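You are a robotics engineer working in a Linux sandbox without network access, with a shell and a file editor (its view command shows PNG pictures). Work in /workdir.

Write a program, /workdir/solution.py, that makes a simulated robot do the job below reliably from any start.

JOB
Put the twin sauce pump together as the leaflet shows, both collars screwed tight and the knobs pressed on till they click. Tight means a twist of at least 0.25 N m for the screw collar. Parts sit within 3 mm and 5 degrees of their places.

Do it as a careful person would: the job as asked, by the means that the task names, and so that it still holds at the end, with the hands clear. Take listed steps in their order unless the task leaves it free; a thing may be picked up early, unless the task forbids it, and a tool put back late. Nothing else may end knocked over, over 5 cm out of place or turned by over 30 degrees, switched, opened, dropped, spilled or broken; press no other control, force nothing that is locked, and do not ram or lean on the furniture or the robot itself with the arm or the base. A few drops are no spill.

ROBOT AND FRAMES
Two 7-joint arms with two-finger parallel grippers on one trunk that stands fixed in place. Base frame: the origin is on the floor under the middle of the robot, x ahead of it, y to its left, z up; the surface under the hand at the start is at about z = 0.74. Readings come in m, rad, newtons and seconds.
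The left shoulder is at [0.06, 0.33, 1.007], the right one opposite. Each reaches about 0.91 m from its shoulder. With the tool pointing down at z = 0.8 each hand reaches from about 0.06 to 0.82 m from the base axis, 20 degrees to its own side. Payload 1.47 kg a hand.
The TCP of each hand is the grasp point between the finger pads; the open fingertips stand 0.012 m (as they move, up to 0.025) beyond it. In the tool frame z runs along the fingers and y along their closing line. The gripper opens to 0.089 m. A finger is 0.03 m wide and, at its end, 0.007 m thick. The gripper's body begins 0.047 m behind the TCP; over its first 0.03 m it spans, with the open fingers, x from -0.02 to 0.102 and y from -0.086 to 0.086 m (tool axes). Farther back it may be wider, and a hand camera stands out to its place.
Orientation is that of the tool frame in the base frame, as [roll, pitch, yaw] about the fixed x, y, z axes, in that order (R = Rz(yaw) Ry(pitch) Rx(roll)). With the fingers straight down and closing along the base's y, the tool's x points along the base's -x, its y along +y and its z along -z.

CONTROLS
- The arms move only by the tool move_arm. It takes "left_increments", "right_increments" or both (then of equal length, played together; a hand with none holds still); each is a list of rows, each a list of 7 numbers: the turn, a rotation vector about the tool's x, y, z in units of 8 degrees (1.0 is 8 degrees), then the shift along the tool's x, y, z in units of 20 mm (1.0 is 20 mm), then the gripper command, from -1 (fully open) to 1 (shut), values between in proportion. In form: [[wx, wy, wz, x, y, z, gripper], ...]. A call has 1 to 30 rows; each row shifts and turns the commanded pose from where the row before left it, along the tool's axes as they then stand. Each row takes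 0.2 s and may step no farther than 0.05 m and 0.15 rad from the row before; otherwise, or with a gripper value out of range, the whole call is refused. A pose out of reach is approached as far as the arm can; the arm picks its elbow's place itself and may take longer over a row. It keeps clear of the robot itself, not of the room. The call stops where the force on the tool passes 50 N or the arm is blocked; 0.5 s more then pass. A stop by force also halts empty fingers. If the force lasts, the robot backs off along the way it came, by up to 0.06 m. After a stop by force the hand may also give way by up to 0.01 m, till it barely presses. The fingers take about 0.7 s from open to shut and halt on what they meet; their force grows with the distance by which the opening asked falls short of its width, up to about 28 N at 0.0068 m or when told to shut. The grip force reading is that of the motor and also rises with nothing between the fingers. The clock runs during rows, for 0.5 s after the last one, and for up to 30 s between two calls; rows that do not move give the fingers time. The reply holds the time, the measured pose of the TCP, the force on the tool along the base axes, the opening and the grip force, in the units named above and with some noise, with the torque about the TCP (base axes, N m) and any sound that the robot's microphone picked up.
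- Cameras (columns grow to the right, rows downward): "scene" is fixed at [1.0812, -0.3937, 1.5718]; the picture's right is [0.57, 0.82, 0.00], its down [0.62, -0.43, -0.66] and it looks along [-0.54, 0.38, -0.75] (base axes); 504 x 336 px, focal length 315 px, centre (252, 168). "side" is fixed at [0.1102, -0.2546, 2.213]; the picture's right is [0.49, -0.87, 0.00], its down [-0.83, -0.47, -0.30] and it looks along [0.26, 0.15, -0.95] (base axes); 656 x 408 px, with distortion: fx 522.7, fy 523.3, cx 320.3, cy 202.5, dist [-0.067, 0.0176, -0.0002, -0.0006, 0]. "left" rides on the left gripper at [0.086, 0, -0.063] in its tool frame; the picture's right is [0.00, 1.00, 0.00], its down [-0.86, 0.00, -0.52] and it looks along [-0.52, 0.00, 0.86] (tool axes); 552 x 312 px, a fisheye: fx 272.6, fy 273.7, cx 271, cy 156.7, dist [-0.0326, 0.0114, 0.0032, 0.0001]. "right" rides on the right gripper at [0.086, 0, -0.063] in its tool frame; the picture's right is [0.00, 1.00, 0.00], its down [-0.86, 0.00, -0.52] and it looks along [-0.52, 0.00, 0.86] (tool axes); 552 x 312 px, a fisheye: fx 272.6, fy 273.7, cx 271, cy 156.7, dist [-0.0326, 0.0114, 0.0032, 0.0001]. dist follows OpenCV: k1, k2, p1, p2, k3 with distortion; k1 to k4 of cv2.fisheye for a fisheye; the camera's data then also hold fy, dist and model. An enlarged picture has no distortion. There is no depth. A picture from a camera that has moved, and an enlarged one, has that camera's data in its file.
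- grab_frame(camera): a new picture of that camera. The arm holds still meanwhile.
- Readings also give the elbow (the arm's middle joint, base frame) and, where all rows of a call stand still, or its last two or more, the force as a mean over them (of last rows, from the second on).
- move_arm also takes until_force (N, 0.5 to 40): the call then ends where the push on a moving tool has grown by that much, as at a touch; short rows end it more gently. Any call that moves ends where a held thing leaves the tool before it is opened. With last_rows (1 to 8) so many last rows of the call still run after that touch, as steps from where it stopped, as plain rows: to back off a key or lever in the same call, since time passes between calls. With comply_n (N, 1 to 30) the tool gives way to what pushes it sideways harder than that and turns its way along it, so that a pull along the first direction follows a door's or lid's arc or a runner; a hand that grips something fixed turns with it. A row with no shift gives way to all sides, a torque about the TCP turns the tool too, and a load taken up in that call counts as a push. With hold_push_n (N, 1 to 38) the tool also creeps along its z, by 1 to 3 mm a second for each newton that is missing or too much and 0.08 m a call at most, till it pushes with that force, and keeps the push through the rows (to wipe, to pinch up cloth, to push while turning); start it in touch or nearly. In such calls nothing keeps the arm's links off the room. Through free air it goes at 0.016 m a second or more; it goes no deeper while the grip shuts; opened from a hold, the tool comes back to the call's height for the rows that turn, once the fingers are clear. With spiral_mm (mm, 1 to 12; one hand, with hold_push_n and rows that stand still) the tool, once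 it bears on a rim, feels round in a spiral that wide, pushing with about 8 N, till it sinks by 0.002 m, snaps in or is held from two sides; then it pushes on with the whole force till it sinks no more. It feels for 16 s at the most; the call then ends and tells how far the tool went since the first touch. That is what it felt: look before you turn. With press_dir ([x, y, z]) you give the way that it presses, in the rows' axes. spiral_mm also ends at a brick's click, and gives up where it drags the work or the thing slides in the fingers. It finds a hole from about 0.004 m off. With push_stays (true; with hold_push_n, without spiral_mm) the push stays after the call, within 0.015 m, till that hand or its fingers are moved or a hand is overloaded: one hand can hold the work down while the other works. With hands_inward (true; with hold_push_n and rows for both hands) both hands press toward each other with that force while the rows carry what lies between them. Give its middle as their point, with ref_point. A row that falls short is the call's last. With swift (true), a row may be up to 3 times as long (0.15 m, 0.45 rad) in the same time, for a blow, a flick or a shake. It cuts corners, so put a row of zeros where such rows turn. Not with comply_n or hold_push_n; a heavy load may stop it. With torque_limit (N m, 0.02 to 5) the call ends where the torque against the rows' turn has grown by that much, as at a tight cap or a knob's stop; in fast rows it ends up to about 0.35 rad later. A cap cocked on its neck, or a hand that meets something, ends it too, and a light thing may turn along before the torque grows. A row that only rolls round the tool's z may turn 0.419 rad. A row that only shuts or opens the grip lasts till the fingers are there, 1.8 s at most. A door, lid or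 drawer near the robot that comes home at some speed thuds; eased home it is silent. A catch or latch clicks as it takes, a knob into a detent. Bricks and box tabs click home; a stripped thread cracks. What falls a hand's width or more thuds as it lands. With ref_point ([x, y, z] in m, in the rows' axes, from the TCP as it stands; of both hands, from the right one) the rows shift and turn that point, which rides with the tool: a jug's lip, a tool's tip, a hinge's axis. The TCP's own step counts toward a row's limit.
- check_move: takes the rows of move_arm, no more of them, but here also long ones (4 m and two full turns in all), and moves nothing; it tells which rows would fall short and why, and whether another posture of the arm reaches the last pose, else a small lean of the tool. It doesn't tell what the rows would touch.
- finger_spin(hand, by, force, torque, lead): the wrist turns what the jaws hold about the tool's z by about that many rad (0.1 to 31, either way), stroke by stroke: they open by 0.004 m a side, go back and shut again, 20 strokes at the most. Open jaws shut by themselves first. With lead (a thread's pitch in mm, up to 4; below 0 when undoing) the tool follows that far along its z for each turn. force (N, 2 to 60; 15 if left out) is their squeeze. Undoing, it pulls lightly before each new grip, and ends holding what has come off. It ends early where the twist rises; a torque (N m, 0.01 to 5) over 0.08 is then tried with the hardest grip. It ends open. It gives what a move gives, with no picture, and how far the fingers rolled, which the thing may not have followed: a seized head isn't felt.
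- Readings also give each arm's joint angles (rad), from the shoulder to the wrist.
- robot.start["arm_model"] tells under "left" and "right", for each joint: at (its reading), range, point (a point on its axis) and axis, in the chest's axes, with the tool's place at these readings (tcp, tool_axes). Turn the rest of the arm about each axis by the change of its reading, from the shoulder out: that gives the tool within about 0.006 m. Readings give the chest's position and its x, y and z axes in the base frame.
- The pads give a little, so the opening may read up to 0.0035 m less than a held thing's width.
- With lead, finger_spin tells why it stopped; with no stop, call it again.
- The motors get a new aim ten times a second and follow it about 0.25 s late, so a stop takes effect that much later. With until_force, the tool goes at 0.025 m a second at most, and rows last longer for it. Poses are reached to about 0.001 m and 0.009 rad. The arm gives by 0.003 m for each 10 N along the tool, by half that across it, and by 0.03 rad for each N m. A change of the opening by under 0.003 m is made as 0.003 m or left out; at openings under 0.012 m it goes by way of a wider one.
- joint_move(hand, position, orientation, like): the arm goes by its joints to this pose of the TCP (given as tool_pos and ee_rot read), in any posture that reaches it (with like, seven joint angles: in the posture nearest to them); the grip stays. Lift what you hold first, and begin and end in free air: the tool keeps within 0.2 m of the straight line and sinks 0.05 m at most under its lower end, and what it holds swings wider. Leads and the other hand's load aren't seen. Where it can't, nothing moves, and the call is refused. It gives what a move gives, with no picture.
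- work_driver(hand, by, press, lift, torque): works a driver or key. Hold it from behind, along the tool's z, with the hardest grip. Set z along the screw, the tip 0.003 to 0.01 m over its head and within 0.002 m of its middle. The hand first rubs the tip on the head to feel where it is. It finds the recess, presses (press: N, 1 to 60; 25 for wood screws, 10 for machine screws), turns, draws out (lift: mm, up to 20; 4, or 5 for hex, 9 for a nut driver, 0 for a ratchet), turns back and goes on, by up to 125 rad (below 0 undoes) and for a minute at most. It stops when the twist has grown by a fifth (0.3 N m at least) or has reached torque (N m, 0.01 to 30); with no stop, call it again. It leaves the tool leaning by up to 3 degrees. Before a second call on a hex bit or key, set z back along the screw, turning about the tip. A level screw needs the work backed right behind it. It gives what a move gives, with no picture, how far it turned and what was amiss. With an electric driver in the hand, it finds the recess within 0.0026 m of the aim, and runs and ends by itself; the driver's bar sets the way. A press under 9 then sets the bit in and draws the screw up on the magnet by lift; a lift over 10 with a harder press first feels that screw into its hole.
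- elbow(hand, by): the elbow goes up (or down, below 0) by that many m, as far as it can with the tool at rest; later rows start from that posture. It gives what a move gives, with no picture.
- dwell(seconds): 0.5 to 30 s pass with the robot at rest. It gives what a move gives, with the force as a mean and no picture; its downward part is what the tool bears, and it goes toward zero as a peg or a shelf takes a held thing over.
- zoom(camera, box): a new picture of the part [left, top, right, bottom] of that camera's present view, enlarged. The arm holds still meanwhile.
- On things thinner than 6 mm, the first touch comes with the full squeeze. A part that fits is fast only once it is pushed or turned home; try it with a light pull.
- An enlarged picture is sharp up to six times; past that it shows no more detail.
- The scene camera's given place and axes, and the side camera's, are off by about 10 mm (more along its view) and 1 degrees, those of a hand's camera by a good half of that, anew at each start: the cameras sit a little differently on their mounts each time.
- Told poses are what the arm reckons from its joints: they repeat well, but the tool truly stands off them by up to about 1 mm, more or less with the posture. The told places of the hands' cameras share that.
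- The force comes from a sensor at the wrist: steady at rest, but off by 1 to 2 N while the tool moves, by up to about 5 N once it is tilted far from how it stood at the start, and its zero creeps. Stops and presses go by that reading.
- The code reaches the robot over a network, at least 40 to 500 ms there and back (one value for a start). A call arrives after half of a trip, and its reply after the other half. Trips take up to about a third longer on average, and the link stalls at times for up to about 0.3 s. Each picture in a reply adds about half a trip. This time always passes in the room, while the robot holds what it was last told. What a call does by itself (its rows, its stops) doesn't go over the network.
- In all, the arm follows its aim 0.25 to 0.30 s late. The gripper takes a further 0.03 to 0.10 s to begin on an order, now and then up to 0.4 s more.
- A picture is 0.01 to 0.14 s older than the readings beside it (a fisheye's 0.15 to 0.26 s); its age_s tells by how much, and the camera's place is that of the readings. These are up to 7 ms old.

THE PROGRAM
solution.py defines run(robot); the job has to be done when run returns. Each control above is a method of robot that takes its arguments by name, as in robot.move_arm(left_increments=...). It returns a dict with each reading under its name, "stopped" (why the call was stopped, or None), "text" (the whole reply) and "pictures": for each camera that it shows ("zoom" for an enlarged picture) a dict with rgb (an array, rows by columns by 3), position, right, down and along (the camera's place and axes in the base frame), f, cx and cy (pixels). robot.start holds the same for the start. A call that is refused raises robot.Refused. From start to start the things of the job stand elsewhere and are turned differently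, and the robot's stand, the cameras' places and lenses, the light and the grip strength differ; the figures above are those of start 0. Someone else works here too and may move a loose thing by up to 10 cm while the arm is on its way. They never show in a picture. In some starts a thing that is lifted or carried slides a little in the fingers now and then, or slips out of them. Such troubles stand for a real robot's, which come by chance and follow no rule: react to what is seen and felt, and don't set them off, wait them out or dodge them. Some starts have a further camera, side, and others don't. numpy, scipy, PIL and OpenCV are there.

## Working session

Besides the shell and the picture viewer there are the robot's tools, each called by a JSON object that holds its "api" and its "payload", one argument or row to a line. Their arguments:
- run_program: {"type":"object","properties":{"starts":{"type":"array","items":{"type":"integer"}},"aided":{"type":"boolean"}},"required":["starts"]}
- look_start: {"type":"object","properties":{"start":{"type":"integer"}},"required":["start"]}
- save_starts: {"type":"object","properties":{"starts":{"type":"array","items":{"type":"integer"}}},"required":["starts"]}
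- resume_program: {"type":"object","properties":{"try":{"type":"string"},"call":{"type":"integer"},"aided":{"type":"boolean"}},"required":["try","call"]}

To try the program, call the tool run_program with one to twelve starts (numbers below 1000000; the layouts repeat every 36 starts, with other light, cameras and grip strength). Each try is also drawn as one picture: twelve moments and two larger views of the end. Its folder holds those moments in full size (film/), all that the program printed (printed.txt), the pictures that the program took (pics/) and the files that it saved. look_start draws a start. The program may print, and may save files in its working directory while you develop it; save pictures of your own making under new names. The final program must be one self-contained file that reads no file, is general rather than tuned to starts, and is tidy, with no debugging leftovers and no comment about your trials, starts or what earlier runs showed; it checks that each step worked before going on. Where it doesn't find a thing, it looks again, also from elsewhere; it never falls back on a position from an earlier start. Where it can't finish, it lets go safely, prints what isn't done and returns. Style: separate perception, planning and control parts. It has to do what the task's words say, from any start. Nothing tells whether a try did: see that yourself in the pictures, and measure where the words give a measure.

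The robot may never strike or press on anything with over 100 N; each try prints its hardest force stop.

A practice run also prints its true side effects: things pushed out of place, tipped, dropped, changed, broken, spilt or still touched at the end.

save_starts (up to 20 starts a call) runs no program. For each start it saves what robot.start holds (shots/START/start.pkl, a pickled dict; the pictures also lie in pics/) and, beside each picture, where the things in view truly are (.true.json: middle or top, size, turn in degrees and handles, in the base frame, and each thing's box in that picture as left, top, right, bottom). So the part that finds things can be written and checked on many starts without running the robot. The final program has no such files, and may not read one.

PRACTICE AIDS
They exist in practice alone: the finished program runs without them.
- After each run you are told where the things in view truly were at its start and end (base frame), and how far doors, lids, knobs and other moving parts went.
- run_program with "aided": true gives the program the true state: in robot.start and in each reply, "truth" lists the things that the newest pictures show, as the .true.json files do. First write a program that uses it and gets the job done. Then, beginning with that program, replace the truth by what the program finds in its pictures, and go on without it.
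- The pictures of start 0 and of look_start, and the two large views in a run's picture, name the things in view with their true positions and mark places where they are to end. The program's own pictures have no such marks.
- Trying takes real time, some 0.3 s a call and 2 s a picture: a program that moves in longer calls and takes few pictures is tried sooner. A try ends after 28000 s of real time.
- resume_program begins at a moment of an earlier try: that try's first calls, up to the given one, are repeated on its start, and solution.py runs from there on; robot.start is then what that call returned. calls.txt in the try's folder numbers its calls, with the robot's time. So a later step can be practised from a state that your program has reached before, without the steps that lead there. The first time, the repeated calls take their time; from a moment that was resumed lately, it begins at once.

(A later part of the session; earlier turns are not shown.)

```bash
cd /workdir; cat src/i_grasp.py src/j_relay.py src/k_control.py
```

```text
# ======================================================================================
# Planning: grasps
# ======================================================================================

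LEANS = np.array([0, 10, 20, 30, 40, -10, -20]) * DEG
HEADING_STEP = 10 * DEG
LONGEST_STROKE = 150 * DEG
FINGER_GAPS = np.array([9, 4.5]) * MM
ROOM_COSTS = ((1.2 * MM, np.inf), (3.5 * MM, 2.0), (7 * MM, 0.6))  # The cost of having less room beside the fingers.
LIFTS = np.array([0.05, 0.07, 0.09, 0.11, 0.135, 0.16, 0.2, 0.24])
WAY_IN = 50 * MM


@dataclass(frozen=True, eq=False)
class Hold:
    """One way to have a part between the pads, told in the part's frame."""
    kind: Kind
    tool: np.ndarray
    way: np.ndarray  # The direction from which the hand comes.
    width: float
    cost: float

    def spheres(self, opening):
        """Spheres that cover the hand and the part, in the tool frame."""
        return np.vstack([gripper_spheres(opening), place_spheres(self.kind.husk, np.linalg.inv(self.tool))])


@dataclass
class Approach:
    """The way to a pose of the hand: from a hover posture to a ready pose, and from there straight in."""
    hold: Hold
    hand: np.ndarray
    way: np.ndarray
    hover: np.ndarray
    opening: float
    cost: float
    lift: float = 0.0  # Lifted by this much, hand and part are clear to travel.
    stroke: float = 0.0  # How far the hand is free to turn clockwise.

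    @property
    def ready(self):
        return frame(WAY_IN * self.way) @ self.hand

    @property
    def part(self):
        return self.hand @ np.linalg.inv(self.hold.tool)

    def moved(self, motion):
        return replace(self, hand=motion @ self.hand, way=motion[:3, :3] @ self.way)


@dataclass
class Leg:
    """Where one arm takes a part, and where it brings it."""
    side: str
    pick: Approach
    place: Approach

    @property
    def cost(self):
        return self.pick.hold.cost + self.pick.cost + self.place.cost


@dataclass
class Plan:
    thing: Thing
    seat: Seat  # None if the part is only moved on the table.
    legs: list

    @property
    def cost(self):
        return sum(leg.cost for leg in self.legs)


@functools.cache
def fitting_holds(kind):
    """The holds in which a part can be fitted. A leaning hand takes it near the pads' low corner."""
    holds = []
    for (width, tips, heading, cost), lean in itertools.product(HANDLING[kind].grips, LEANS):
        aside = np.clip(30 * MM * np.sin(lean), -7 * MM, 7 * MM)
        rotation = pointing_down(heading, lean)
        tool = frame(tips + (15 * MM - abs(aside)) * abs(np.sin(lean)) * UP - rotation @ (-aside, 0, fingertip(width)), rotation)
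        holds.append(Hold(kind, tool, UP, width, cost + (lean / 0.6) ** 2 * (1 if lean > 0 else 5)))
    return holds


def like_turns(kind):
    """The turns that leave a part the same, clockwise."""
    turns = upright(yaw=-np.arange(0, 2 * np.pi - 0.01, 2 * np.pi / kind.symmetry if kind.symmetry else HEADING_STEP))
    return np.vstack([turns, turns @ SPRING_END_FOR_END]) if kind is SPRING else turns


def openings(width):
    return np.minimum(width + 2 * FINGER_GAPS, FULL_OPENING)


def finger_room(space, hands, width):
    """The cost of the room that the fingers have at each pose, and their best opening for going in or coming out."""
    costs = np.zeros((len(FINGER_GAPS), len(hands)))
    for cost, opening in zip(costs, openings(width)):
        spheres = gripper_spheres(opening)
        for margin, price in ROOM_COSTS:
            cost[(cost == 0) & (space.widened(margin).hand_clearance(hands, spheres) < 0)] = price
    costs[1] += 0.05
    return costs.min(0), openings(width)[costs.argmin(0)]


def slant_cost(space, own, hands, ways, width):
    """The cost of going in at a slant; the space lacks the part's own prisms."""
    spheres = gripper_spheres(openings(width)[1])
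    gap = np.minimum.reduce([space.hand_clearance(hands, np.vstack([spheres, gripper_spheres(width)])),
                             space.hand_clearance(frame(WAY_IN / 2 * ways) @ hands, spheres),
                             space.including(own).hand_clearance(frame(WAY_IN * ways) @ hands, spheres)])
    return np.where(gap > 1.5 * MM, shortfall(gap, 4 * MM) + (1 + hands[:, 2, 2]) + 2 * np.abs(hands[:, 2, 1]), np.inf)


def free_strokes(usable):
    """For each heading in each row: how far the hand can turn on clockwise through usable headings."""
    ahead = np.array([np.roll(usable, -k, axis=1) for k in range(round(LONGEST_STROKE / HEADING_STEP) + 1)])
    return (np.cumprod(ahead, axis=0).sum(0) - 1) * HEADING_STEP


def approaches(space, pose, holds, fitting=False, own=NO_PRISMS):
    """For each hold that allows one, the best approach to a part at the pose. Given its own prisms, it may lie anyhow."""
    kind, handling = holds[0].kind, HANDLING[holds[0].kind]
    levelled = pose if kind.symmetry else pose @ upright(yaw=np.arctan2(pose[2, 1], pose[2, 0]))
    parts = levelled @ like_turns(kind)
    hands = np.concatenate([parts @ hold.tool for hold in holds])
    ways = np.concatenate([parts[:, :3, :3] @ hold.way for hold in holds])
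    hold_of, widths = (np.repeat(values, len(parts)) for values in (range(len(holds)), [hold.width for hold in holds]))
    opening, lift, stroke = np.zeros((3, len(hands)))
    cost = np.where((space.kinematics.stretch(hands) > 0) & (hands[:, 2, 2] < -0.2) & (np.abs(hands[:, 2, 1]) < 0.75), 0, np.inf)
    for width in np.unique(widths[np.isfinite(cost)]):
        usable = np.isfinite(cost) & (widths == width)
        cost[usable], opening[usable] = finger_room(space, hands[usable], width)
        if len(own):
            cost[usable] += slant_cost(space, own, hands[usable], ways[usable], width)
    tops = np.stack([frame(WAY_IN * ways * (1, 1, 0)) @ hands, hands] if len(own) else [hands], 1)
    least_lift = handling.entry - handling.release + 40 * MM if fitting else 0
    for i in np.unique(hold_of[np.isfinite(cost)]):
        usable = np.flatnonzero(np.isfinite(cost) & (hold_of == i))
        gaps = space.including(own).hover_clearance(raised(tops[usable][:, :, None], LIFTS), holds[i].spheres(opening[usable].max()))
        clear = (gaps.min(1) > 22 * MM) & (LIFTS >= least_lift)
        lift[usable] = LIFTS[clear.argmax(1)]
        cost[usable[~clear.any(1)]] = np.inf
    usable, hovers = np.flatnonzero(np.isfinite(cost)), np.zeros((len(hands), 7))
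    if len(usable):
        joints, posture_cost = space.postures(np.concatenate([raised(tops[usable], lift[usable, None]), hands[usable, None]], 1))
        hovers[usable], cost[usable] = joints[:, 0], cost[usable] + posture_cost
    if fitting and kind is COLLAR:
        stroke = np.minimum(free_strokes(cost.reshape(len(holds), -1) < 2.5).ravel(), space.kinematics.roll_left(hovers) - 0.4)
        cost += np.where(stroke > 25 * DEG, 3 * shortfall(stroke, LONGEST_STROKE), np.inf)
    best = cost.reshape(len(holds), -1).argmin(1) + len(parts) * np.arange(len(holds))
    return {hold: Approach(hold, hands[i], ways[i], hovers[i], opening[i], cost[i], lift[i], stroke[i])
            for hold, i in zip(holds, best) if np.isfinite(cost[i])}


def ways_to_fit(space, seat):
    return approaches(space, raised(seat.pose, HANDLING[seat.kind].release), fitting_holds(seat.kind), fitting=True)


def ways_to_set_down(space, hold, places):
    """Approaches to those of the places that allow one, in their order."""
    return (found[hold] for pose in places[:120] if (found := approaches(space, pose, [hold])))


def direct_plan(spaces, things, seats):
    """The plan for one arm that is cheapest together with the best one that it leaves for the other seat; or None."""
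    holds, best = fitting_holds(things[0].kind), {}
    for side, space in spaces.items():
        picks = {thing: approaches(space, thing.pose, holds, own=NO_PRISMS if thing.stands else thing.prisms) for thing in things}
        places = {seat: ways_to_fit(space, seat) for seat in seats if any(picks.values())}
        for thing, seat, hold in itertools.product(things, places, holds):
            if hold in picks[thing] and hold in places[seat]:
                plan = Plan(thing, seat, [Leg(side, picks[thing][hold], places[seat][hold])])
                best[thing, seat] = min(plan, best.get((thing, seat), plan), key=lambda p: p.cost)

    def total(plan):
        rest = [other.cost for other in best.values() if other.thing is not plan.thing and other.seat is not plan.seat]
        return 1.01 * plan.cost + min(rest, default=100)
    return min(best.values(), key=total, default=None)


def shift_plan(spaces, thing, seats, scene):
    """A plan that moves a standing part to a place from which one arm can fit it; or None."""
    for side, space in spaces.items():
        picks = approaches(space, thing.pose, fitting_holds(thing.kind)).values()
        for pick in sorted(picks, key=lambda pick: pick.hold.cost + pick.cost)[:2]:
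            places = scene.free_places(thing.kind, space.kinematics.shoulder * (1, 0.6, 1) + 0.5 * AHEAD)
            for place in itertools.islice(ways_to_set_down(space, pick.hold, places), 8):
                onward = direct_plan(spaces, [Thing(thing.kind, place.part)], seats)
                if onward and onward.cost + place.cost < 3:
                    return Plan(thing, None, [Leg(side, pick, place)])
    return None


# ======================================================================================
# Planning: one hand takes a part up as it lies and hands it to the other
# ======================================================================================

PAD_PLACES = np.array(list(itertools.product((0, -10, 10), (12, 4, 22)))) * MM  # Aside of the pad's middle, and back from its tip.
MEETING_PLACES = np.array(list(itertools.product((0.34, 0.44), (0,), (1.03, 1.13))))
STAND_OFF = 90 * MM
HAND_GAP = 2.5 * MM


@functools.cache
def pinches(kind):
    """Holds from all sides, in which the hand meets the part with its pads alone."""
    holds = []
    for site, closing, width in PINCHES[kind]:
        site, width = np.multiply(site, MM), width * MM
        shut, coming = gripper_spheres(width), swept(gripper_spheres(openings(width)[1]), -UP)
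        sides = (closing, -closing) if kind.symmetry else (closing,)
        for along, across, (aside, depth) in itertools.product(ring_round(closing, 24), sides, PAD_PLACES):
            rotation = np.c_[np.cross(across, along), across, along]
            tool = frame(site - rotation @ (aside, 0, fingertip(width) - depth), rotation)
            if all((body_distance(kind.bodies, transform(tool, spheres[:, :3])) - spheres[:, 3]).min() > gap
                   for spheres, gap in ((shut, -1.2 * MM), (coming, 1 * MM))):
                cost = (abs(aside) + abs(depth - 12 * MM)) / 0.03 + np.linalg.norm(site - kind.middle) / 0.1
                holds.append(Hold(kind, tool, -along, width, cost))
    return holds


def swept(spheres, way):
    return np.vstack([spheres + (*(back * way), 0) for back in (0, 12 * MM, 30 * MM)])


def best_turn(pinch, hold):
    """The turn about the part that keeps a hand in the hold farthest from one in the pinch, and the gap between them."""
    giver, taker = (np.vstack([place_spheres(gripper_spheres(each.width), each.tool),
                               swept(place_spheres(gripper_spheres(openings(each.width)[1]), each.tool), each.way)])
                    for each in (pinch, hold))
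    turns = like_turns(hold.kind)
    gaps = [(cdist(giver[:, :3], transform(spin, taker[:, :3])) - giver[:, 3:] - taker[:, 3]).min() for spin in turns]
    return turns[np.argmax(gaps)], max(gaps)


def meeting(spaces, pick, place, spin):
    """Legs for the giving and the taking arm that meet in the air before the robot, or None."""
    (giver, giver_space), (taker, taker_space) = spaces
    tools, ways = (pick.hold.tool, spin @ place.hold.tool), (pick.hold.way, spin[:3, :3] @ place.hold.way)
    facing = axes_round(-giver_space.kinematics.outward * LEFT) @ axes_round(tools[0][:3, 2] - tools[1][:3, 2]).T
    rotations = turn(UP, np.array([[0], [-25], [25]]) * DEG) @ turn(LEFT, np.arange(10, 360, 30) * DEG) @ facing
    parts = frame(MEETING_PLACES[:, None, None], rotations).reshape(-1, 4, 4) @ frame(-(tools[0] + tools[1])[:3, 3] / 2)
    postures, cost = [], 0
    for space, approach, tool, way in zip((giver_space, taker_space), (pick, place), tools, ways):
        paths = parts[:, None] @ frame(np.outer((STAND_OFF, 0), way)) @ tool
        joints, price = space.postures(paths)
        price[space.hover_clearance(paths, approach.hold.spheres(FULL_OPENING)).min(1) < 30 * MM] = np.inf
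        postures.append(joints)
        cost += price + 0.15 * np.linalg.norm(joints[:, 1] - approach.hover, axis=1)
    for i in np.argsort(cost)[:min(4, np.isfinite(cost).sum())]:
        if (giver_space.route(pick.hover, postures[0][i, 1], pick.hold.spheres(pick.hold.width))
                and taker_space.route(postures[1][i, 1], place.hover, place.hold.spheres(place.hold.width))):
            offer, take = (Approach(hold, parts[i] @ tool, parts[i, :3, :3] @ way, hover, openings(hold.width)[1], 0.0)
                           for hold, tool, way, hover in zip((pick.hold, place.hold), tools, ways, (postures[0][i, 1], postures[1][i, 0])))
            return [Leg(giver, pick, offer), Leg(taker, take, place)]
    return None


def relay_plan(spaces, thing, seats):
    """A plan with a hand-over, for a part that no arm can both take up and fit; or None."""
    options = []
    for giver, taker in itertools.permutations(spaces):
        picks = approaches(spaces[giver], thing.pose, pinches(thing.kind), own=thing.prisms).values()
        places = [(seat, place) for seat in seats if picks for place in ways_to_fit(spaces[taker], seat).values()]
        places.sort(key=lambda pair: pair[1].hold.cost + pair[1].cost)
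        options += [(pick.hold.cost + pick.cost + place.hold.cost + place.cost, (giver, taker), seat, pick, place)
                    for pick in picks for seat, place in places[:5]]
    roomy = []
    for cost, sides, seat, pick, place in sorted(options, key=lambda option: option[0])[:800]:
        spin, gap = best_turn(pick.hold, place.hold)
        if gap > HAND_GAP:
            roomy.append((cost + 3 * shortfall(gap, 10 * MM), sides, seat, pick, place, spin))
        if len(roomy) == 60:
            break
    for _, sides, seat, *ends in sorted(roomy, key=lambda option: option[0])[:12]:
        if legs := meeting([(side, spaces[side]) for side in sides], *ends):
            return Plan(thing, seat, legs)
    return None


def make_plan(scene, spaces_without, things, seats):
    """A plan that brings one of the things to one of the seats, or nearer to it; or None."""
    plan = direct_plan(spaces_without(things[0] if len(things) == 1 else None), things, seats)
    for thing in things:
        spaces = spaces_without(thing)
        plan = plan or (thing.stands and shift_plan(spaces, thing, seats, scene)) or relay_plan(spaces, thing, seats)
    return plan


# ======================================================================================
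# Control
# ======================================================================================

NO_LOAD = np.zeros((0, 4))


class Link:
    """The connection to the robot; it keeps the newest readings."""

    def __init__(self, robot):
        self.robot, self.readings = robot, dict(robot.start)

    def call(self, control, **arguments):
        try:
            reply = getattr(self.robot, control)(**arguments)
        except self.robot.Refused as refusal:
            raise Refusal(f"{control} was refused: {refusal}") from refusal
        self.readings.update(reply)
        return reply


class Arm:
    """One arm with its gripper and camera. Rows are relative, so the commanded pose is tracked here."""

    def __init__(self, link, side):
        self.link, self.side = link, side
        self.kinematics = Kinematics(link.readings, side)
        self.camera = Camera(link.readings["pictures"][side])
        self.aim = self.pose
        self.asked_opening = self.opening
        self.load = NO_LOAD  # Points over the part that it holds, in the tool frame.

    def reading(self, name):
        return np.array(self.link.readings[f"{self.side}_{name}"], float)

    @property
    def pose(self):
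        return frame(self.reading("tool_pos"), Rotation.from_euler("xyz", self.reading("ee_rot")).as_matrix())

    @property
    def eye(self):
        return (self.pose @ CAMERA_POSE)[:3, 3]

    @property
    def joints(self):
        return self.reading("joint angles")

    @property
    def opening(self):
        return float(self.reading("opening"))

    def spheres(self):
        return np.vstack([np.column_stack(self.kinematics.link_spheres(self.joints)),
                          place_spheres(gripper_spheres(self.opening), self.pose)])

    def hand_spheres(self):
        return np.vstack([gripper_spheres(self.opening), self.load])

    def bulk(self):
        """Spheres that cover the arm and what it holds."""
        return np.vstack([self.spheres(), place_spheres(self.load + (0, 0, 0, 12 * MM), self.pose)])

    def rows(self, poses):
        """Rows that lead through the poses, and where they end. The robot takes shifts in whole tenths of a millimetre."""
        rows, aim, grip = [], self.aim, np.clip(1 - 2 * self.asked_opening / FULL_OPENING, -1, 1)
        for pose in poses:
            step = np.linalg.inv(aim) @ pose
            rotation, shift = np.round(rotation_vector(step[:3, :3]), 4), np.round(step[:3, 3], 4)
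            rows.append(np.r_[rotation / (8 * DEG), shift / 0.02, grip].tolist())
            aim = aim @ frame(shift, rotation_matrix(rotation))
        return rows, aim

    def follow(self, poses, **options):
        """Moves through the poses, one a row, and returns the last reply; a stop ends the move."""
        for first in range(0, len(poses), 30):
            rows, aim = self.rows(poses[first:first + 30])
            reply = self.link.call("move_arm", **{f"{self.side}_increments": rows}, **options)
            self.aim = self.pose if reply["stopped"] else aim
            if reply["stopped"]:
                break
        return reply

    def move(self, target, step=0.02, **options):
        """Moves in a straight line, by at most step a row."""
        shift = target[:3, 3] - self.aim[:3, 3]
        rotation = rotation_vector(self.aim[:3, :3].T @ target[:3, :3])
        count = int(max(np.linalg.norm(shift) / step, np.linalg.norm(rotation) / 0.1)) + 1
        parts = np.arange(1, count + 1)[:, None] / count
        return self.follow(frame(self.aim[:3, 3] + parts * shift, self.aim[:3, :3] @ rotation_matrix(parts * rotation)), **options)

    def set_opening(self, opening):
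        self.asked_opening = opening
        return self.follow([self.aim])

    def swing(self, joints):
        """Goes by the joints to a posture."""
        pose = self.kinematics.forward(joints)[2]
        angles = Rotation.from_matrix(pose[:3, :3]).as_euler("xyz")
        reply = self.link.call("joint_move", hand=self.side, position=pose[:3, 3].tolist(),
                               orientation=angles.tolist(), like=joints.tolist())
        self.aim = self.pose if reply["stopped"] else pose
        return reply

    def photograph(self, points, hidden_by):
        reply = self.link.call("zoom", camera=self.side, box=self.camera.zoom_box(self.pose, points))
        return Picture(reply["pictures"]["zoom"], self.camera, hidden_by)

    def rest(self, seconds=0.5):
        return self.link.call("dwell", seconds=seconds)
```

```bash
cd /workdir; cat src/l_cell.py src/m_skills.py
```

```text
class Cell:
    """Both arms in their room: free moves and pictures."""

    def __init__(self, robot):
        self.link = Link(robot)
        self.arms = {side: Arm(self.link, side) for side in ("left", "right")}
        self.scene = Scene([Picture(robot.start["pictures"][side], arm.camera, self.spheres()) for side, arm in self.arms.items()])
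        self.parked = {}  # The spheres of each arm where it waits.
        self.at_work = set()

    def other(self, arm):
        return self.arms["right" if arm.side == "left" else "left"]

    def nearer_arm(self, point):
        return self.arms["left" if point[1] > 0.03 else "right"]

    def spheres(self):
        return np.vstack([arm.spheres() for arm in self.arms.values()])

    def space(self, arm, without=None):
        other = self.other(arm)
        return Space(arm.kinematics, self.scene.prisms(without), self.parked.get(other, other.spheres()), self.scene.ceiling())

    def spaces(self, without):
        return {side: self.space(arm, without) for side, arm in self.arms.items()}

    def travel(self, arm, joints, settle=True, alone=True):
        """Takes the arm through free air to a posture; if alone, once the other arm is out of its way."""
        if alone and self.other(arm) in self.at_work:
            self.park(self.other(arm))
        space, barred = replace(self.space(arm), other_arm=self.other(arm).bulk()), []
        while True:
            route = space.route(arm.joints, joints, arm.hand_spheres(), barred)
            if route is None or len(barred) > 8:
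                raise NoRoute("there is no free route for the arm")
            self.at_work.add(arm)
            try:
                for posture in route:
                    expect_free(arm.swing(posture))
                break
            except Refusal:
                barred.append((arm.joints, posture))
        if settle:
            arm.rest()

    def park(self, arm):
        outward = arm.kinematics.outward
        poses = frame((0.30, 0.27 if outward > 0 else -0.36, 1.18), pointing_down(outward * np.array([90, 120, 150]) * DEG, 0))
        joints, cost = self.space(arm).postures(poses[:, None])
        self.travel(arm, joints[cost.argmin(), 0], settle=False, alone=False)
        self.parked[arm] = arm.spheres()
        self.at_work.remove(arm)

    def close_up(self, arm, points, margin=12 * MM):
        return arm.photograph(np.vstack([points + margin * axis for axis in (AHEAD, -AHEAD, LEFT, -LEFT)]), self.spheres())

    def views(self, arm, target, radius, stances):
        """Pictures of the target from each yaw, lean and distance that the arm can come near to."""
        pictures = []
        for yaw, lean, distance in stances:
            joints = self.space(arm).viewpoint(target, arm.kinematics.outward * yaw * DEG, lean * DEG, distance)
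            if joints is not None:
                with contextlib.suppress(NoRoute):
                    self.travel(arm, joints)
                    pictures.append(arm.photograph(target + radius * ring_round(target - arm.eye, 12), self.spheres()))
        return pictures


def expect_free(reply):
    if reply["stopped"]:
        raise Trouble(f"a free move was stopped: {reply['stopped']}")


# ======================================================================================
# Control: taking and fitting parts
# ======================================================================================

TOUCH = 4.0
GRIP_PRESS, TIP_PRESS = 20.0, 36.0
CHECK_VIEWS = ((30, 10, 0.24), (130, 10, 0.24), (220, 10, 0.24))
FEELING = np.vstack([(0, 0, 0), 0.9 * MM * ring_round(UP, 4)[[0, 2, 1, 3]] @ turn(UP, 45 * DEG), 1.7 * MM * ring_round(UP, 4)[[0, 2, 1, 3]]])
NECK_ROLL = 20 * DEG  # How far a lid may turn in the fingers, which hold it by its round neck.
THREAD_PITCH, THREAD_LENGTH = 3 * MM, 735 * DEG
STOP_TWIST, TIGHT = 0.38, 0.29  # The job asks for 0.25 N m.
LID_PLAY = 3.5 * DEG  # Tightening turns lid and tub to the end of their play; this much brings them back.


class Carrier:
    """One arm's dealings with one part: it takes it, carries it and lets it go."""

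    def __init__(self, cell, leg):
        self.cell, self.arm, self.pick, self.place = cell, cell.arms[leg.side], leg.pick, leg.place
        self.hold, self.kind = leg.pick.hold, leg.pick.hold.kind
        self.grasp = np.linalg.inv(self.hold.tool)  # The part's pose in the tool frame.
        self.steady = False  # Whether a round part hangs in the fingers just as it stood on the table.

    @property
    def part(self):
        return Thing(self.kind, self.arm.pose @ self.grasp)

    def holds(self):
        return self.arm.asked_opening == 0 and abs(self.arm.opening - self.hold.width) < min(3.5 * MM, 0.6 * self.hold.width)

    def expect_held(self):
        if not self.holds():
            raise Trouble(f"the fingers do not hold the {self.kind.name}")

    def take_up(self, thing, least_support):
        """Takes the thing from where it lies, after a last look at it."""
        arm, scene, planned = self.arm, self.cell.scene, thing.pose
        self.cell.travel(arm, self.pick.hover, settle=False)
        arm.set_opening(self.pick.opening)
        expect_free(arm.move(self.pick.ready, 0.015))
        there = scene.confirm(thing, self.cell.close_up(arm, thing.hull), least_support)
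        scene.things.remove(thing)
        if not there:
            raise Trouble(f"the {self.kind.name} is not where it was")
        self.pick = self.pick.moved(thing.pose @ np.linalg.inv(planned))
        self.grip()
        self.steady = thing.stands and not self.kind.symmetry and self.hold in fitting_holds(self.kind)
        expect_free(arm.move(raised(self.pick.hand, self.pick.lift), 0.012))
        self.expect_held()

    def take_over(self, giver):
        """Takes the part that the other hand holds out."""
        giver.measure_grasp()
        self.pick = self.pick.moved(giver.part.pose @ np.linalg.inv(giver.place.part))
        self.cell.travel(self.arm, self.pick.hover, settle=False, alone=False)
        self.arm.set_opening(self.pick.opening)
        giver.expect_held()
        self.grip()

    def grip(self):
        """Goes in and shuts the fingers; comes out again if that fails."""
        try:
            expect_free(self.arm.move(self.pick.ready, 0.015))
            expect_free(self.arm.move(self.pick.hand, until_force=TOUCH))
            self.arm.set_opening(0)
            self.expect_held()
        except Trouble:
            self.let_go(self.pick, WAY_IN)
            raise
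        missed = np.linalg.inv(self.arm.pose) @ self.pick.hand  # The pads centre the part only along their closing line.
        self.grasp = nudge(np.r_[missed[:3, 3], rotation_vector(missed[:3, :3])] * (1, 0, 1, 0, 1, 0)) @ self.grasp
        self.arm.load = place_spheres(self.kind.husk, self.grasp)

    def measure_grasp(self):
        self.expect_held()
        part, hand = self.part, self.arm.pose
        from_above = self.hold in fitting_holds(self.kind)
        shape = self.kind.standing if from_above else self.kind.all_round
        roll = NECK_ROLL if from_above and self.kind is LID else 0.0
        pads = hand @ frame((0, 0, fingertip(self.hold.width) - 6 * MM))
        pose = locate_held(shape, part.pose, pads, self.cell.close_up(self.arm, part.hull), self.steady, roll)
        if pose is None:
            raise Trouble(f"the {self.kind.name} does not lie in the fingers as it should")
        self.grasp = np.linalg.inv(hand) @ pose

    def let_go(self, approach, distance=0.06):
        self.arm.set_opening(approach.opening)
        self.arm.load = NO_LOAD
        expect_free(self.arm.move(frame(distance * approach.way) @ self.arm.aim, 0.012))

    def rise(self):
        """Takes the hand straight up until it is clear to travel."""
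        arm, lifts = self.arm, np.arange(0, 0.24, 0.01)
        clear = self.cell.space(arm).hover_clearance(raised(arm.aim, lifts), arm.hand_spheres()) > TRAVEL_MARGIN
        if not clear[0]:
            expect_free(arm.move(raised(arm.aim, lifts[clear.argmax() if clear.any() else -1]), 0.015))

    def set_down(self, approach):
        """Puts the part down by the approach. If it cannot get there, it is lowered where it is."""
        arm, foot, way = self.arm, self.cell.scene.height, UP
        with contextlib.suppress(Trouble):
            self.rise()
            self.cell.travel(arm, approach.hover)
            self.measure_grasp()
            if approach.lift:
                hand = approach.part @ np.linalg.inv(self.grasp)
                expect_free(arm.move(raised(hand, arm.aim[2, 3] - hand[2, 3])))
                foot, way = Thing(self.kind, approach.part).foot, approach.way
        if self.holds():
            height = self.part.foot - foot
            arm.follow(raised(arm.aim, descent(height, -2.5 * MM, [0]) - height), until_force=TOUCH)
            self.let_go(replace(approach, way=way))

    def give_up(self):
        """Puts back what it holds or, if that was handed over, on a free place. Gives the place where the part was last."""
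        if self.holds():
            places = () if self.pick.lift else self.cell.scene.free_places(self.kind, self.arm.pose[:3, 3])
            self.set_down(next(ways_to_set_down(self.cell.space(self.arm), self.hold, places), self.pick))
        last_seen = self.part.middle
        self.withdraw()
        return last_seen

    def withdraw(self):
        """Leaves the hand open and clear of everything."""
        if self.arm.asked_opening == 0:
            self.arm.set_opening(self.pick.opening)
        self.arm.load = NO_LOAD
        self.rise()


class Shift:
    """Moves one part to a better place on the table, as a plan has it."""
    fastened = False

    def __init__(self, cell, plan, least_support):
        self.scene, self.thing, self.carrier, self.least_support = cell.scene, plan.thing, Carrier(cell, plan.legs[0]), least_support

    def run(self):
        self.carrier.take_up(self.thing, self.least_support)
        self.carrier.set_down(self.carrier.place)
        self.carrier.withdraw()
        self.thing.pose = self.carrier.place.part
        self.scene.things.append(self.thing)

    def abandon(self):
        return self.carrier.give_up()


class Transfer:
    """Brings one part to its seat, as a plan has it."""

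    def __init__(self, cell, plan, least_support):
        self.cell, self.scene, self.thing, self.seat, self.kind = cell, cell.scene, plan.thing, plan.seat, plan.thing.kind
        self.carriers = [Carrier(cell, leg) for leg in plan.legs]
        self.carrier, self.fitter = self.carriers[0], self.carriers[-1]
        self.arm, self.place = self.fitter.arm, self.fitter.place
        self.part_at_release = np.linalg.inv(self.seat.pose) @ self.place.part
        self.least_support, self.fastened, self.checked = least_support, False, False

    def run(self):
        self.measure_seat()
        self.carrier.take_up(self.thing, self.least_support)
        if self.carrier is not self.fitter:
            self.hand_over()
        self.cell.travel(self.arm, self.place.hover)
        self.fit()
        self.fitter.let_go(self.place)
        self.check()

    def measure_seat(self):
        """Measures what the part goes onto, from the very posture in which the part will be brought."""
        self.cell.travel(self.arm, self.place.hover)
        tops = [base.hull[base.hull[:, 2] > base.hull[:, 2].max() - 45 * MM] for base in self.seat.bases]
        picture = self.cell.close_up(self.arm, np.vstack(tops))
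        for base in self.seat.bases:
            self.scene.confirm(base, picture, FAINT_SUPPORT)

    def hand_over(self):
        giver = self.carrier
        self.cell.travel(giver.arm, giver.place.hover)
        self.fitter.take_over(giver)
        self.carrier = self.fitter
        giver.let_go(giver.place, STAND_OFF)
        self.cell.park(giver.arm)
        self.fitter.expect_held()

    def fit(self):
        """Lowers the part into its seat and makes it fast there."""
        goal = self.seat.pose @ self.part_at_release
        sway = (self.seat.bases[-1].position - self.seat.bases[0].position) * (1, 1, 0)
        for _ in range(3):
            self.fitter.measure_grasp()
            if self.insert(goal, sway):
                break
            self.fitter.steady = False
        else:
            raise Trouble(f"the {self.kind.name} does not go home")
        self.fastened = self.kind in FASTENINGS
        if self.fastened:
            FASTENINGS[self.kind](self.arm, self.seat.pose, self.place)

    def insert(self, goal, sway):
        """Lowers the part to the goal, feeling round for the way wherever it catches. If there is none, it comes up again."""
        arm, handling, grasp = self.arm, HANDLING[self.kind], self.fitter.grasp
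        narrows = np.array(handling.narrows) - handling.release
        hand = goal @ np.linalg.inv(grasp)
        height = max(handling.entry - handling.release, 0) + 4 * MM
        bottom = -2.5 * MM if np.isclose(narrows, 0).any() else 0.0
        arm.move(raised(hand, arm.aim[2, 3] - hand[2, 3]))
        if arm.move(frame(sway) @ raised(hand, height), until_force=TOUCH)["stopped"]:
            height = arm.pose[2, 3] - hand[2, 3] + 3 * MM
        lag = 0.7 * ((arm.aim - arm.pose) @ grasp)[:3, 3] * (1, 1, 0)
        for aside in FEELING @ goal[:3, :3].T:
            self.fitter.expect_held()
            heights = descent(height, bottom, narrows)[:, None]
            path = frame(heights * UP + np.clip(heights / 0.05, 0, 1) * sway + lag + aside) @ hand
            if aside.any():
                arm.follow([raised(arm.aim, 3 * MM), path[0]])
            arm.follow(path, until_force=TOUCH)
            height = arm.pose[2, 3] - hand[2, 3] + 3 * MM
            if height < handling.home + 3 * MM:
                self.fitter.expect_held()
                return True
        arm.move(frame(-aside) @ path[0])
        arm.move(raised(hand, self.place.lift), 0.012)
        return False

    def check(self):
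        """Looks whether the part sits as it should, and notes where it is."""
        thing, seat, self.checked = self.thing, self.seat, True
        thing.pose, thing.assembled = seat.pose, True
        self.scene.things.append(thing)
        try:
            pose = self.look_into_barrel() if self.kind in (BALL, SPRING) else self.look_at_seat()
        finally:
            self.scene.things.remove(thing)
        if not sits(self.kind, pose, seat.pose):
            raise Trouble(f"the {self.kind.name} does not sit in its place")
        thing.pose, seat.thing = upright((*pose[:2, 3], seat.pose[2, 3]), yaw_of(pose)), thing
        self.scene.things.append(thing)

    def look_at_seat(self):
        blockers, hull = self.scene.blockers(self.thing), self.thing.hull
        pose = locate_seated(self.kind, self.seat.pose, [self.cell.close_up(self.arm, hull)], blockers)
        self.fitter.rise()
        if not sits(self.kind, pose, self.seat.pose):
            pictures = self.cell.views(self.arm, hull.mean(0), 0.6 * np.ptp(hull, axis=0).max() + 0.01, CHECK_VIEWS)
            pose = locate_seated(self.kind, self.seat.pose, pictures, blockers)
        return pose

    def look_into_barrel(self):
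        barrel = self.seat.base.thing
        mouth = barrel.position + BARREL.prisms[0][6] * UP
        self.fitter.rise()
        joints = self.cell.space(self.arm).overhead(mouth, self.arm.joints)
        if joints is None:
            raise Trouble("the camera cannot get over the barrel")
        self.cell.travel(self.arm, joints)
        return self.seat.pose if lies_in_barrel(self.kind, barrel, self.cell.close_up(self.arm, mouth[None], 22 * MM)) else None

    def abandon(self):
        """After a trouble: frees the hand, and looks whether the part fell into its seat. Gives the place where it was last."""
        if self.fastened:
            return self.carrier.withdraw()
        last_seen = self.carrier.give_up()
        over_seat = np.linalg.norm((last_seen - self.seat.pose[:3, 3])[:2]) < 0.05 and self.thing not in self.scene.things
        if over_seat and self.carrier is self.fitter and not self.checked and self.kind not in FASTENINGS:
            with contextlib.suppress(Trouble):
                self.check()
        return last_seen


def sits(kind, pose, seat):
    return (pose is not None and np.linalg.norm((pose - seat)[:3, 3]) < 3.5 * MM and tilt_of(pose) < 3.5 * DEG
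            and (not kind.symmetry or abs(wrap(yaw_of(pose) - yaw_of(seat))) < 4 * DEG))


def descent(top, bottom, narrows):
    """Heights for the rows of a way down; they lie close together where the part may meet something."""
    heights = [top]
    while heights[-1] > bottom:
        careful = any(-2 * MM < heights[-1] - narrow < 5.5 * MM for narrow in narrows)
        heights.append(max(heights[-1] - (1.2 * MM if careful else 4 * MM), bottom))
    return np.array(heights)


def press(arm, force):
    """Presses straight down, harder step by step, until a click is heard or the force is reached. Tells whether it clicked."""
    start = arm.reading("ft_force")[2]
    for _ in range(int(force / 2)):
        reply = arm.follow(raised(arm.aim, -np.array([1, 2, 3, 3]) * MM))
        if "snap" in reply["text"] or "click" in reply["text"]:
            return True
        if arm.reading("ft_force")[2] - start > force:
            break
    return False


def snap(arm, seat, approach):
    """Presses the knob on its rod until it clicks: in the grip, and if that is too weak, with the shut fingertips."""
    held = arm.aim
    clicked = press(arm, GRIP_PRESS)
    arm.move(held, 0.004)
    if not clicked:
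        arm.set_opening(approach.opening)
        arm.move(raised(held, 0.04))
        arm.set_opening(0)
        tip = transform(frame(rotation=held[:3, :3]), np.array([(-13 * MM * np.sign(np.round(held[2, 0], 1)), 0, fingertip(0))]))[0]
        over_knob = frame(seat[:3, 3] + KNOB.prisms[0][6] * UP - tip, held[:3, :3])
        arm.move(raised(over_knob, 8 * MM))
        arm.move(raised(over_knob, -3 * MM), 0.0015, until_force=TOUCH)
        clicked = press(arm, TIP_PRESS)
        arm.move(raised(over_knob, 8 * MM), 0.004)
    if not clicked:
        raise Trouble("the knob does not click")


def twist(arm, centre):
    """The counter-clockwise torque on the hand about the vertical through the centre."""
    return (arm.reading("ft_torque") + np.cross(arm.pose[:3, 3] - centre, arm.reading("ft_force")))[2]


def proves_tight(arm, centre, poses, zero):
    """Winds the hand on through the poses, at rest in each, and tells whether the collar comes to bear enough twist."""
    for pose in poses:
        arm.follow([pose] * 3)
        borne = twist(arm, centre) - zero
        if borne > TIGHT:
            print(f"A collar bears a twist of {borne:.2f} N m.")
            arm.move(frame(centre) @ upright(yaw=LID_PLAY) @ frame(-centre) @ pose)
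            return True
    return False


def screw(arm, seat, approach):
    """Turns the collar, which rests on its thread, clockwise in strokes until it is down and proves tight in a new grip."""
    centre, start = seat[:3, 3], raised(arm.aim, -0.5 * MM)
    lowest = start[2, 3] - 1.8 * MM

    def turned(angles, pitch=0.0):
        return frame(centre) @ upright(np.outer(-angles / (2 * np.pi) * pitch, UP), -angles) @ frame(-centre) @ start

    total, down, zero = 0.0, False, 0.0
    while total < 2 * THREAD_LENGTH:
        if down and proves_tight(arm, centre, turned(np.arange(1, 20) * 0.015), zero):
            return
        pace = 0.09 if total + approach.stroke < 0.93 * THREAD_LENGTH else 0.05
        angles = np.arange(approach.stroke, wrap(yaw_of(start) - yaw_of(arm.aim)) + 0.005, -pace)[::-1]
        stop = arm.follow(turned(angles, THREAD_PITCH), torque_limit=STOP_TWIST)["stopped"]
        angle = wrap(yaw_of(start) - yaw_of(arm.aim))
        total += max(angle, 0.3)
        down = bool(stop) or total > 1.1 * THREAD_LENGTH
        arm.set_opening(approach.opening)
        start = raised(start, max(-angle / (2 * np.pi) * THREAD_PITCH, lowest - start[2, 3]))
        expect_free(arm.follow(turned(np.linspace(angle, 0, int(abs(angle) / 0.14) + 2))))
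        zero = twist(arm, centre)
        arm.set_opening(0)
    raise Trouble("the collar does not get tight")


FASTENINGS = {COLLAR: screw, KNOB: snap}
```

```bash
cd /workdir; cat src/n_job.py src/g_scene.py
```

```text
# ======================================================================================
# The job
# ======================================================================================

# Yaw, lean and distance of the hand camera.
OVERVIEWS = ((200, 10, 0.5), (100, 0, 0.5), (20, 0, 0.5))
STAND_VIEWS = ((200, 10, 0.42), (270, 0, 0.30), (170, 25, 0.26), (90, -10, 0.26), (20, 0, 0.32))
WIDE_VIEWS = ((-35, 0, 0.48), (40, 0, 0.48), (120, 0, 0.48), (190, 15, 0.48))
NEAR_VIEWS = ((0, 0, 0.36), (80, 0, 0.36), (160, 10, 0.36), (240, 10, 0.36))
FRONT_VIEWS = ((60, 0, 0.42), (160, 0, 0.42))
CLOSE_STANCES = ((0, -5), (85, -5), (170, 0), (255, 0))
OTHER_VIEWS = ((0, 0, 0.42), (80, 0, 0.42), (160, 10, 0.42), (240, 10, 0.42))
PATIENCE = 12  # Tries in one step; one that finds no part or no way counts as three.


def survey(cell):
    """Calibrates both hand cameras on the stand and finds everything on the table."""
    scene, pictures, stands = cell.scene, [], []
    middle = np.array([*scene.table.mean(0), TABLE_HEIGHT + 0.02])
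    for side in ("right", "left"):
        cell.park(cell.arms[side])
    for arm in cell.arms.values():
        wide, stand = [], None
        for stance in OVERVIEWS:
            wide += cell.views(arm, middle - 0.04 * AHEAD, 0.32, [stance])
            stand = find_stand(wide[-1], scene.table) if wide else None
            if stand is not None:
                break
        else:
            raise Trouble("the stand is nowhere to be seen")
        close = cell.views(arm, stand[:3, 3] + 0.02 * UP, 0.15, STAND_VIEWS)
        wide += cell.views(arm, middle + (-0.05, 0.28 * arm.kinematics.outward, 0), 0.34, WIDE_VIEWS)
        wide += cell.views(arm, middle - 0.2 * AHEAD, 0.26, FRONT_VIEWS)
        stands.append(calibrate(arm.camera, stand, close, wide))
        pictures += wide
    cell.park(arm)
    scene.table, scene.height = find_table(pictures, TABLE_HEIGHT), np.mean(stands, 0)[2, 3]
    scene.things.append(Thing(STAND, upright((*np.mean(stands, 0)[:2, 3], scene.height), yaw_of(stands[0])), assembled=True))
    scene.update(pictures)
    for kind in scene.missing():
        look_again(cell, kind)


def look_again(cell, kind, last_seen=None):
    """Looks for a missing thing of the kind: round the place where it was last seen, then all over the table."""
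    scene = cell.scene
    middle = np.array([*scene.table.mean(0), scene.height + 0.02])
    spots = [(middle + (x, y, 0), 0.26, OTHER_VIEWS) for x, y in ((-0.05, 0.3), (-0.17, 0), (-0.05, -0.3))]
    if last_seen is not None:
        place = np.array([*last_seen[:2], scene.height + 0.04])
        spots = [(place, 0.18, NEAR_VIEWS)] + sorted(spots, key=lambda spot: np.linalg.norm(spot[0] - place))
    for target, radius, stances in spots:
        if kind not in scene.missing():
            return
        pictures, known = cell.views(cell.nearer_arm(target), target, radius, stances), scene.all(kind)
        scene.update(pictures)
        for thing in scene.all(kind):
            if thing not in known and kind.bodies:
                examine(cell, thing)
        for thing in scene.glimpses(kind, pictures)[:2] if kind in scene.missing() and kind.bodies else ():
            if kind in scene.missing():
                scene.things.append(thing)
                examine(cell, thing)


def examine(cell, thing):
    """Looks closely, from several sides, whether a part is there and how it lies."""
    radius = thing.kind.radius + 0.015
    stances = [(yaw, lean, max(0.24, 2.6 * radius)) for yaw, lean in CLOSE_STANCES]
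    cell.scene.recognise(thing, cell.views(cell.nearer_arm(thing.middle), thing.middle, radius, stances))


def next_transfer(cell, seats, last_seen):
    """Plans how to fill one of the seats. A part that has fallen or was moved is found again and taken from where it is."""
    scene, kind = cell.scene, seats[0].kind
    least_support = FAINT_SUPPORT if kind in scene.missing() else CLEAR_SUPPORT
    look_again(cell, kind, last_seen)
    things = scene.loose(kind)
    if not things:
        raise Trouble(f"no {kind.name} was found")
    astray = [thing for thing in things if not thing.stands or thing.position[2] > scene.height + 0.03]
    plan = make_plan(scene, cell.spaces, astray[:1] or things, [seat for seat in seats if seat.kind is kind])
    if plan is None:
        scene.things.remove((astray or things)[0])
        raise Trouble(f"there is no way to bring the {kind.name} to its place")
    return (Transfer if plan.seat else Shift)(cell, plan, least_support)


def fill(cell, seats):
    """Does one step of the leaflet, with new tries after troubles."""
    patience, last_seen = PATIENCE, None
    while empty := [seat for seat in seats if seat.thing is None]:
        if patience <= 0:
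            raise Trouble(f"too many tries at the {empty[0].kind.name}")
        transfer = None
        try:
            transfer = next_transfer(cell, empty, last_seen)
            transfer.run()
        except Trouble as trouble:
            print(f"Trouble: {trouble}")
            last_seen = transfer.abandon() if transfer else last_seen
            if transfer and transfer.fastened:
                raise
        patience -= 1 if transfer else 3


def run(robot):
    cell, steps = Cell(robot), leaflet_steps(None)
    try:
        survey(cell)
        steps = leaflet_steps(cell.scene.all(STAND)[0])
        for seats in steps:
            fill(cell, seats)
    except Trouble as trouble:
        print(f"Giving up: {trouble}")
    for arm in list(cell.at_work):
        with contextlib.suppress(Trouble):
            cell.park(arm)
    left_over = [seat.kind.name for seats in steps for seat in seats if seat.thing is None]
    print(f"Not done, still to be fitted: {', '.join(left_over)}" if left_over else "The pump is put together.")
# ======================================================================================
# Perception: close looks, and what is known of the scene
# ======================================================================================

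INVENTORY = {STAND: 1, LEAFLET: 1, RED_TUB: 1, BROWN_TUB: 1, RACK: 2, TRAY: 1,
             LID: 2, BARREL: 2, COLLAR: 2, KNOB: 2, BALL: 2, PLUNGER: 2, SPRING: 2}
CLEAR_SUPPORT, FAIR_SUPPORT, FAINT_SUPPORT = 0.48, 0.42, 0.3
STEADY_BONUS = 0.04  # Added to the share of its edges that a steady pose is borne out by.


def locate_held(shape, expected, pads, picture, steady, roll):
    """The pose of the part in the fingers, or None.

    A steady part can only have sunk; others slide and pivot anyhow, and may have turned about their own axis by the roll.
    """
    closing = unit(pads[:3, 1] * (1, 1, 0))
    level = frame((*expected[:2, 3], pads[2, 3]), np.c_[np.cross(closing, UP), closing, UP])
    sunk = search(shape, raised(expected, -6 * MM), [picture], (0, 0, 6 * MM, 0, 0, roll), 0.5 * MM, about=level)
    anyhow = search(shape, expected, [picture], (8 * MM, 0, 12 * MM, 0, 12 * DEG, 0), 1 * MM, about=pads)
    anyhow = search(shape, anyhow, [picture], (0, 0, 0, 0, 0, roll), 0.5 * MM)
    tight = (0.15 * MM, 0.5 * MM, 1 * MM, 0.4 * DEG, 0.7 * DEG, 0.4 * DEG)
    loose = (1.5 * MM, 0.5 * MM, 1.5 * MM, 0.4 * DEG, 2 * DEG, 0.4 * DEG + roll / 10)
    pivot = level if steady or roll else pads
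    fits = [refine(shape, pose, [picture], tight if steady else loose, about=pivot) for pose in (expected, sunk)]
    fits.append(refine(shape, anyhow, [picture], loose, about=pivot))
    ratings = np.array([support(shape, pose, [picture]) for pose in fits])
    best = np.argmax(ratings - (0, 0.06, 0.4 if steady else 0.12))
    return fits[best] if ratings[best] > FAIR_SUPPORT else None


def locate_seated(kind, seat, pictures, blockers):
    """The pose of a part that was let go at its seat, where it may have stuck higher up; or None."""
    spin = 2 * DEG * (kind.symmetry > 0)
    stuck = search(kind.standing, raised(seat, 4 * MM), pictures, (3 * MM, 3 * MM, 8 * MM, 0, 0, spin), 0.8 * MM, blockers=blockers)
    spread = (1 * MM, 1 * MM, 1 * MM, 1 * DEG, 1 * DEG, spin)
    fits = [refine(kind.standing, pose, pictures, spread, blockers=blockers) for pose in (seat, stuck)]
    ratings = [support(kind.standing, pose, pictures, blockers, 0.8 * MM) for pose in fits]
    pose = fits[int(ratings[1] > ratings[0] + 0.08)]
    return pose if max(ratings) > FAIR_SUPPORT and not is_turned_wrong(kind, pose, pictures, blockers) else None


def lies_in_barrel(kind, barrel, picture):
    """Judged from overhead: the ball gleams where the dark inlet was, and the spring's top coil is bright."""
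    pose = settle(BARREL, barrel.pose, [picture])

    def colours(radius, z):
        return sample(picture.rgb, picture.project(transform(pose, ring(radius, z)[:, :3])))

    if kind is BALL:
        return colours(1, 48)[:, 1].mean() > 0.85 * colours(5.5, 48)[:, 1].mean()
    coil = np.max([colours(radius, 87.2)[:, 0] for radius in np.arange(7.6, 10.7, 0.3)], 0)
    return np.median(coil) > 0.65 * colours(15.5, 108)[:, 0].mean()


def in_view(thing, picture, blockers):
    return len(Outline(thing.kind.from_afar, thing.pose, picture, blockers)) > 0.3 * len(thing.kind.edges)


class Scene:
    """The table and the things on it."""

    def __init__(self, pictures):
        self.table = find_table(pictures, TABLE_HEIGHT)
        self.height = TABLE_HEIGHT
        self.things = []

    def all(self, kind):
        return [thing for thing in self.things if thing.kind is kind]

    def loose(self, kind):
        return [thing for thing in self.all(kind) if not thing.assembled]

    def missing(self):
        return {kind: count - len(self.all(kind)) for kind, count in INVENTORY.items() if len(self.all(kind)) < count}

    def prisms(self, without=None):
        """The table, the wall along its left edge and the things; until they are known, all the room they may take."""
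        middle, half = self.table.mean(0), np.diff(self.table, axis=0)[0] / 2
        room = [(*middle, 0, *half, 0, self.height), (0, self.table[1, 1] + 1, 0, 2, 1, 0, 3)]
        if not self.all(LEAFLET):
            room += [(*middle, 0, *half, 0.02, self.height + 0.13), (self.table[1, 0], middle[1], 0, 0.22, 0.28, 0, self.height + 0.26)]
        return np.vstack([room, self.blockers(without)])

    def ceiling(self):
        """The height up to which loose things stand; any of them may have been moved since it was seen."""
        loose = [thing for thing in self.things if not thing.assembled and thing.kind is not LEAFLET]
        return self.height + max((prism[6] for thing in loose for prism in thing.kind.prisms), default=0)

    def blockers(self, thing):
        return prisms_of(other for other in self.things if other is not thing)

    def free_places(self, kind, near):
        """Upright poses on the table that leave room round a part, the nearest first."""
        yaws = np.arange(0, 2 * np.pi / kind.symmetry, np.pi / 4) if kind.symmetry else [0.0]
        places = np.array(list(itertools.product(*(np.arange(low, high, 0.04) for low, high in self.table.T), [self.height], yaws)))
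        places = places[np.argsort(np.linalg.norm(places[:, :2] - near[:2], axis=1))]
        poses = upright(places[:, :3], places[:, 3])
        feet = transform(poses, underside(kind)[:, :3])
        on_table = ((feet[..., :2] > self.table[0] + 0.03) & (feet[..., :2] < self.table[1] - 0.03)).all((1, 2))
        return poses[on_table & (prism_distance(prisms_of(self.things), feet).min(1) > 0.02)]

    def update(self, pictures):
        """Forgets the loose things that the pictures show to be gone, and looks whether what is missing stands anywhere."""
        for thing in [thing for thing in self.things if thing.stands and not thing.assembled and thing.kind is not LEAFLET]:
            blockers = self.blockers(thing)
            views = [picture for picture in pictures if in_view(thing, picture, blockers)]
            if len(views) > 1:
                thing.pose = settle(thing.kind, thing.pose, views, blockers)
                if likeness(thing.kind, thing.pose, views, blockers) < LIKE_FROM_AFAR - 0.08:
                    self.things.remove(thing)
        table_map = TableMap(pictures, self.table, self.height)
        for kind, count in self.missing().items():
            self.things += find(kind, table_map, self.things, count)

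    def glimpses(self, kind, pictures):
        """What may be a part of the kind, lying anyhow; the likeliest first."""
        blockers, found = prisms_of(self.things), []
        poses = Hunt(pictures, self.table, self.height, blockers).fits(kind)
        for pose in sorted(poses, key=lambda pose: -evidence(kind.all_round, pose, pictures, blockers)):
            thing = Thing(kind, pose)
            if (support(kind.all_round, pose, pictures, blockers, 0.8 * MM) > FAINT_SUPPORT
                    and all(np.linalg.norm(thing.middle - other.middle) > kind.radius for other in found)):
                found.append(thing)
        return found

    def recognise(self, thing, pictures):
        """Finds how a part truly lies, from close pictures; forgets it if it is not there."""
        kind, blockers = thing.kind, self.blockers(thing)
        bounds = thing.middle[:2] + np.array([[-1], [1]]) * (kind.radius + 15 * MM)
        poses = [fit_freely(kind, thing.pose, pictures, blockers), *Hunt(pictures, bounds, self.height, blockers).fits(kind)]

        def rate(pose, bonus=0.0):
            pose = raised(pose, max(self.height - 1 * MM - Thing(kind, pose).foot, 0))
            return evidence(kind.all_round, pose, pictures, blockers, bonus), pose

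        rated = sorted(map(rate, poses), key=lambda pair: -pair[0])
        rated += [rate(fit_steady(kind, pose, pictures, blockers), STEADY_BONUS) for _, pose in rated[:4]]
        thing.pose = max(rated, key=lambda pair: pair[0])[1]
        if kind is SPRING and thing.pose[2, 2] < 0:
            thing.pose = thing.pose @ SPRING_END_FOR_END
        if support(kind.all_round, thing.pose, pictures, blockers, 0.8 * MM) < CLEAR_SUPPORT:
            self.things.remove(thing)
        elif thing.foot < self.height + 2 * MM:
            thing.pose = raised(thing.pose, self.height - thing.foot)

    def confirm(self, thing, picture, least_support):
        """Fits the thing anew in a close picture, and tells whether it is there."""
        blockers, fits = self.blockers(thing), [thing.pose]
        if thing.stands:
            fits = [settle(thing.kind, thing.pose, [picture], blockers, extent * MM) for extent in ((1, 3) if thing.assembled else (2, 6))]
        if not thing.assembled:
            spread = (1 * MM, 1 * MM, 0, 0, 0, 0) if thing.stands else (1 * MM, 1 * MM, 0.7 * MM, 0, 0, 1.5 * DEG)
            fits = [refine(thing.shape, pose, [picture], spread, 2 * MM, frame(thing.middle), blockers) for pose in fits]
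        ratings = [support(thing.shape, pose, [picture], blockers, 0.8 * MM) for pose in fits]
        if max(ratings) > least_support:
            thing.pose = fits[np.argmax(ratings)]
        return max(ratings) > least_support and not (thing.stands and is_turned_wrong(thing.kind, thing.pose, [picture], blockers))
```

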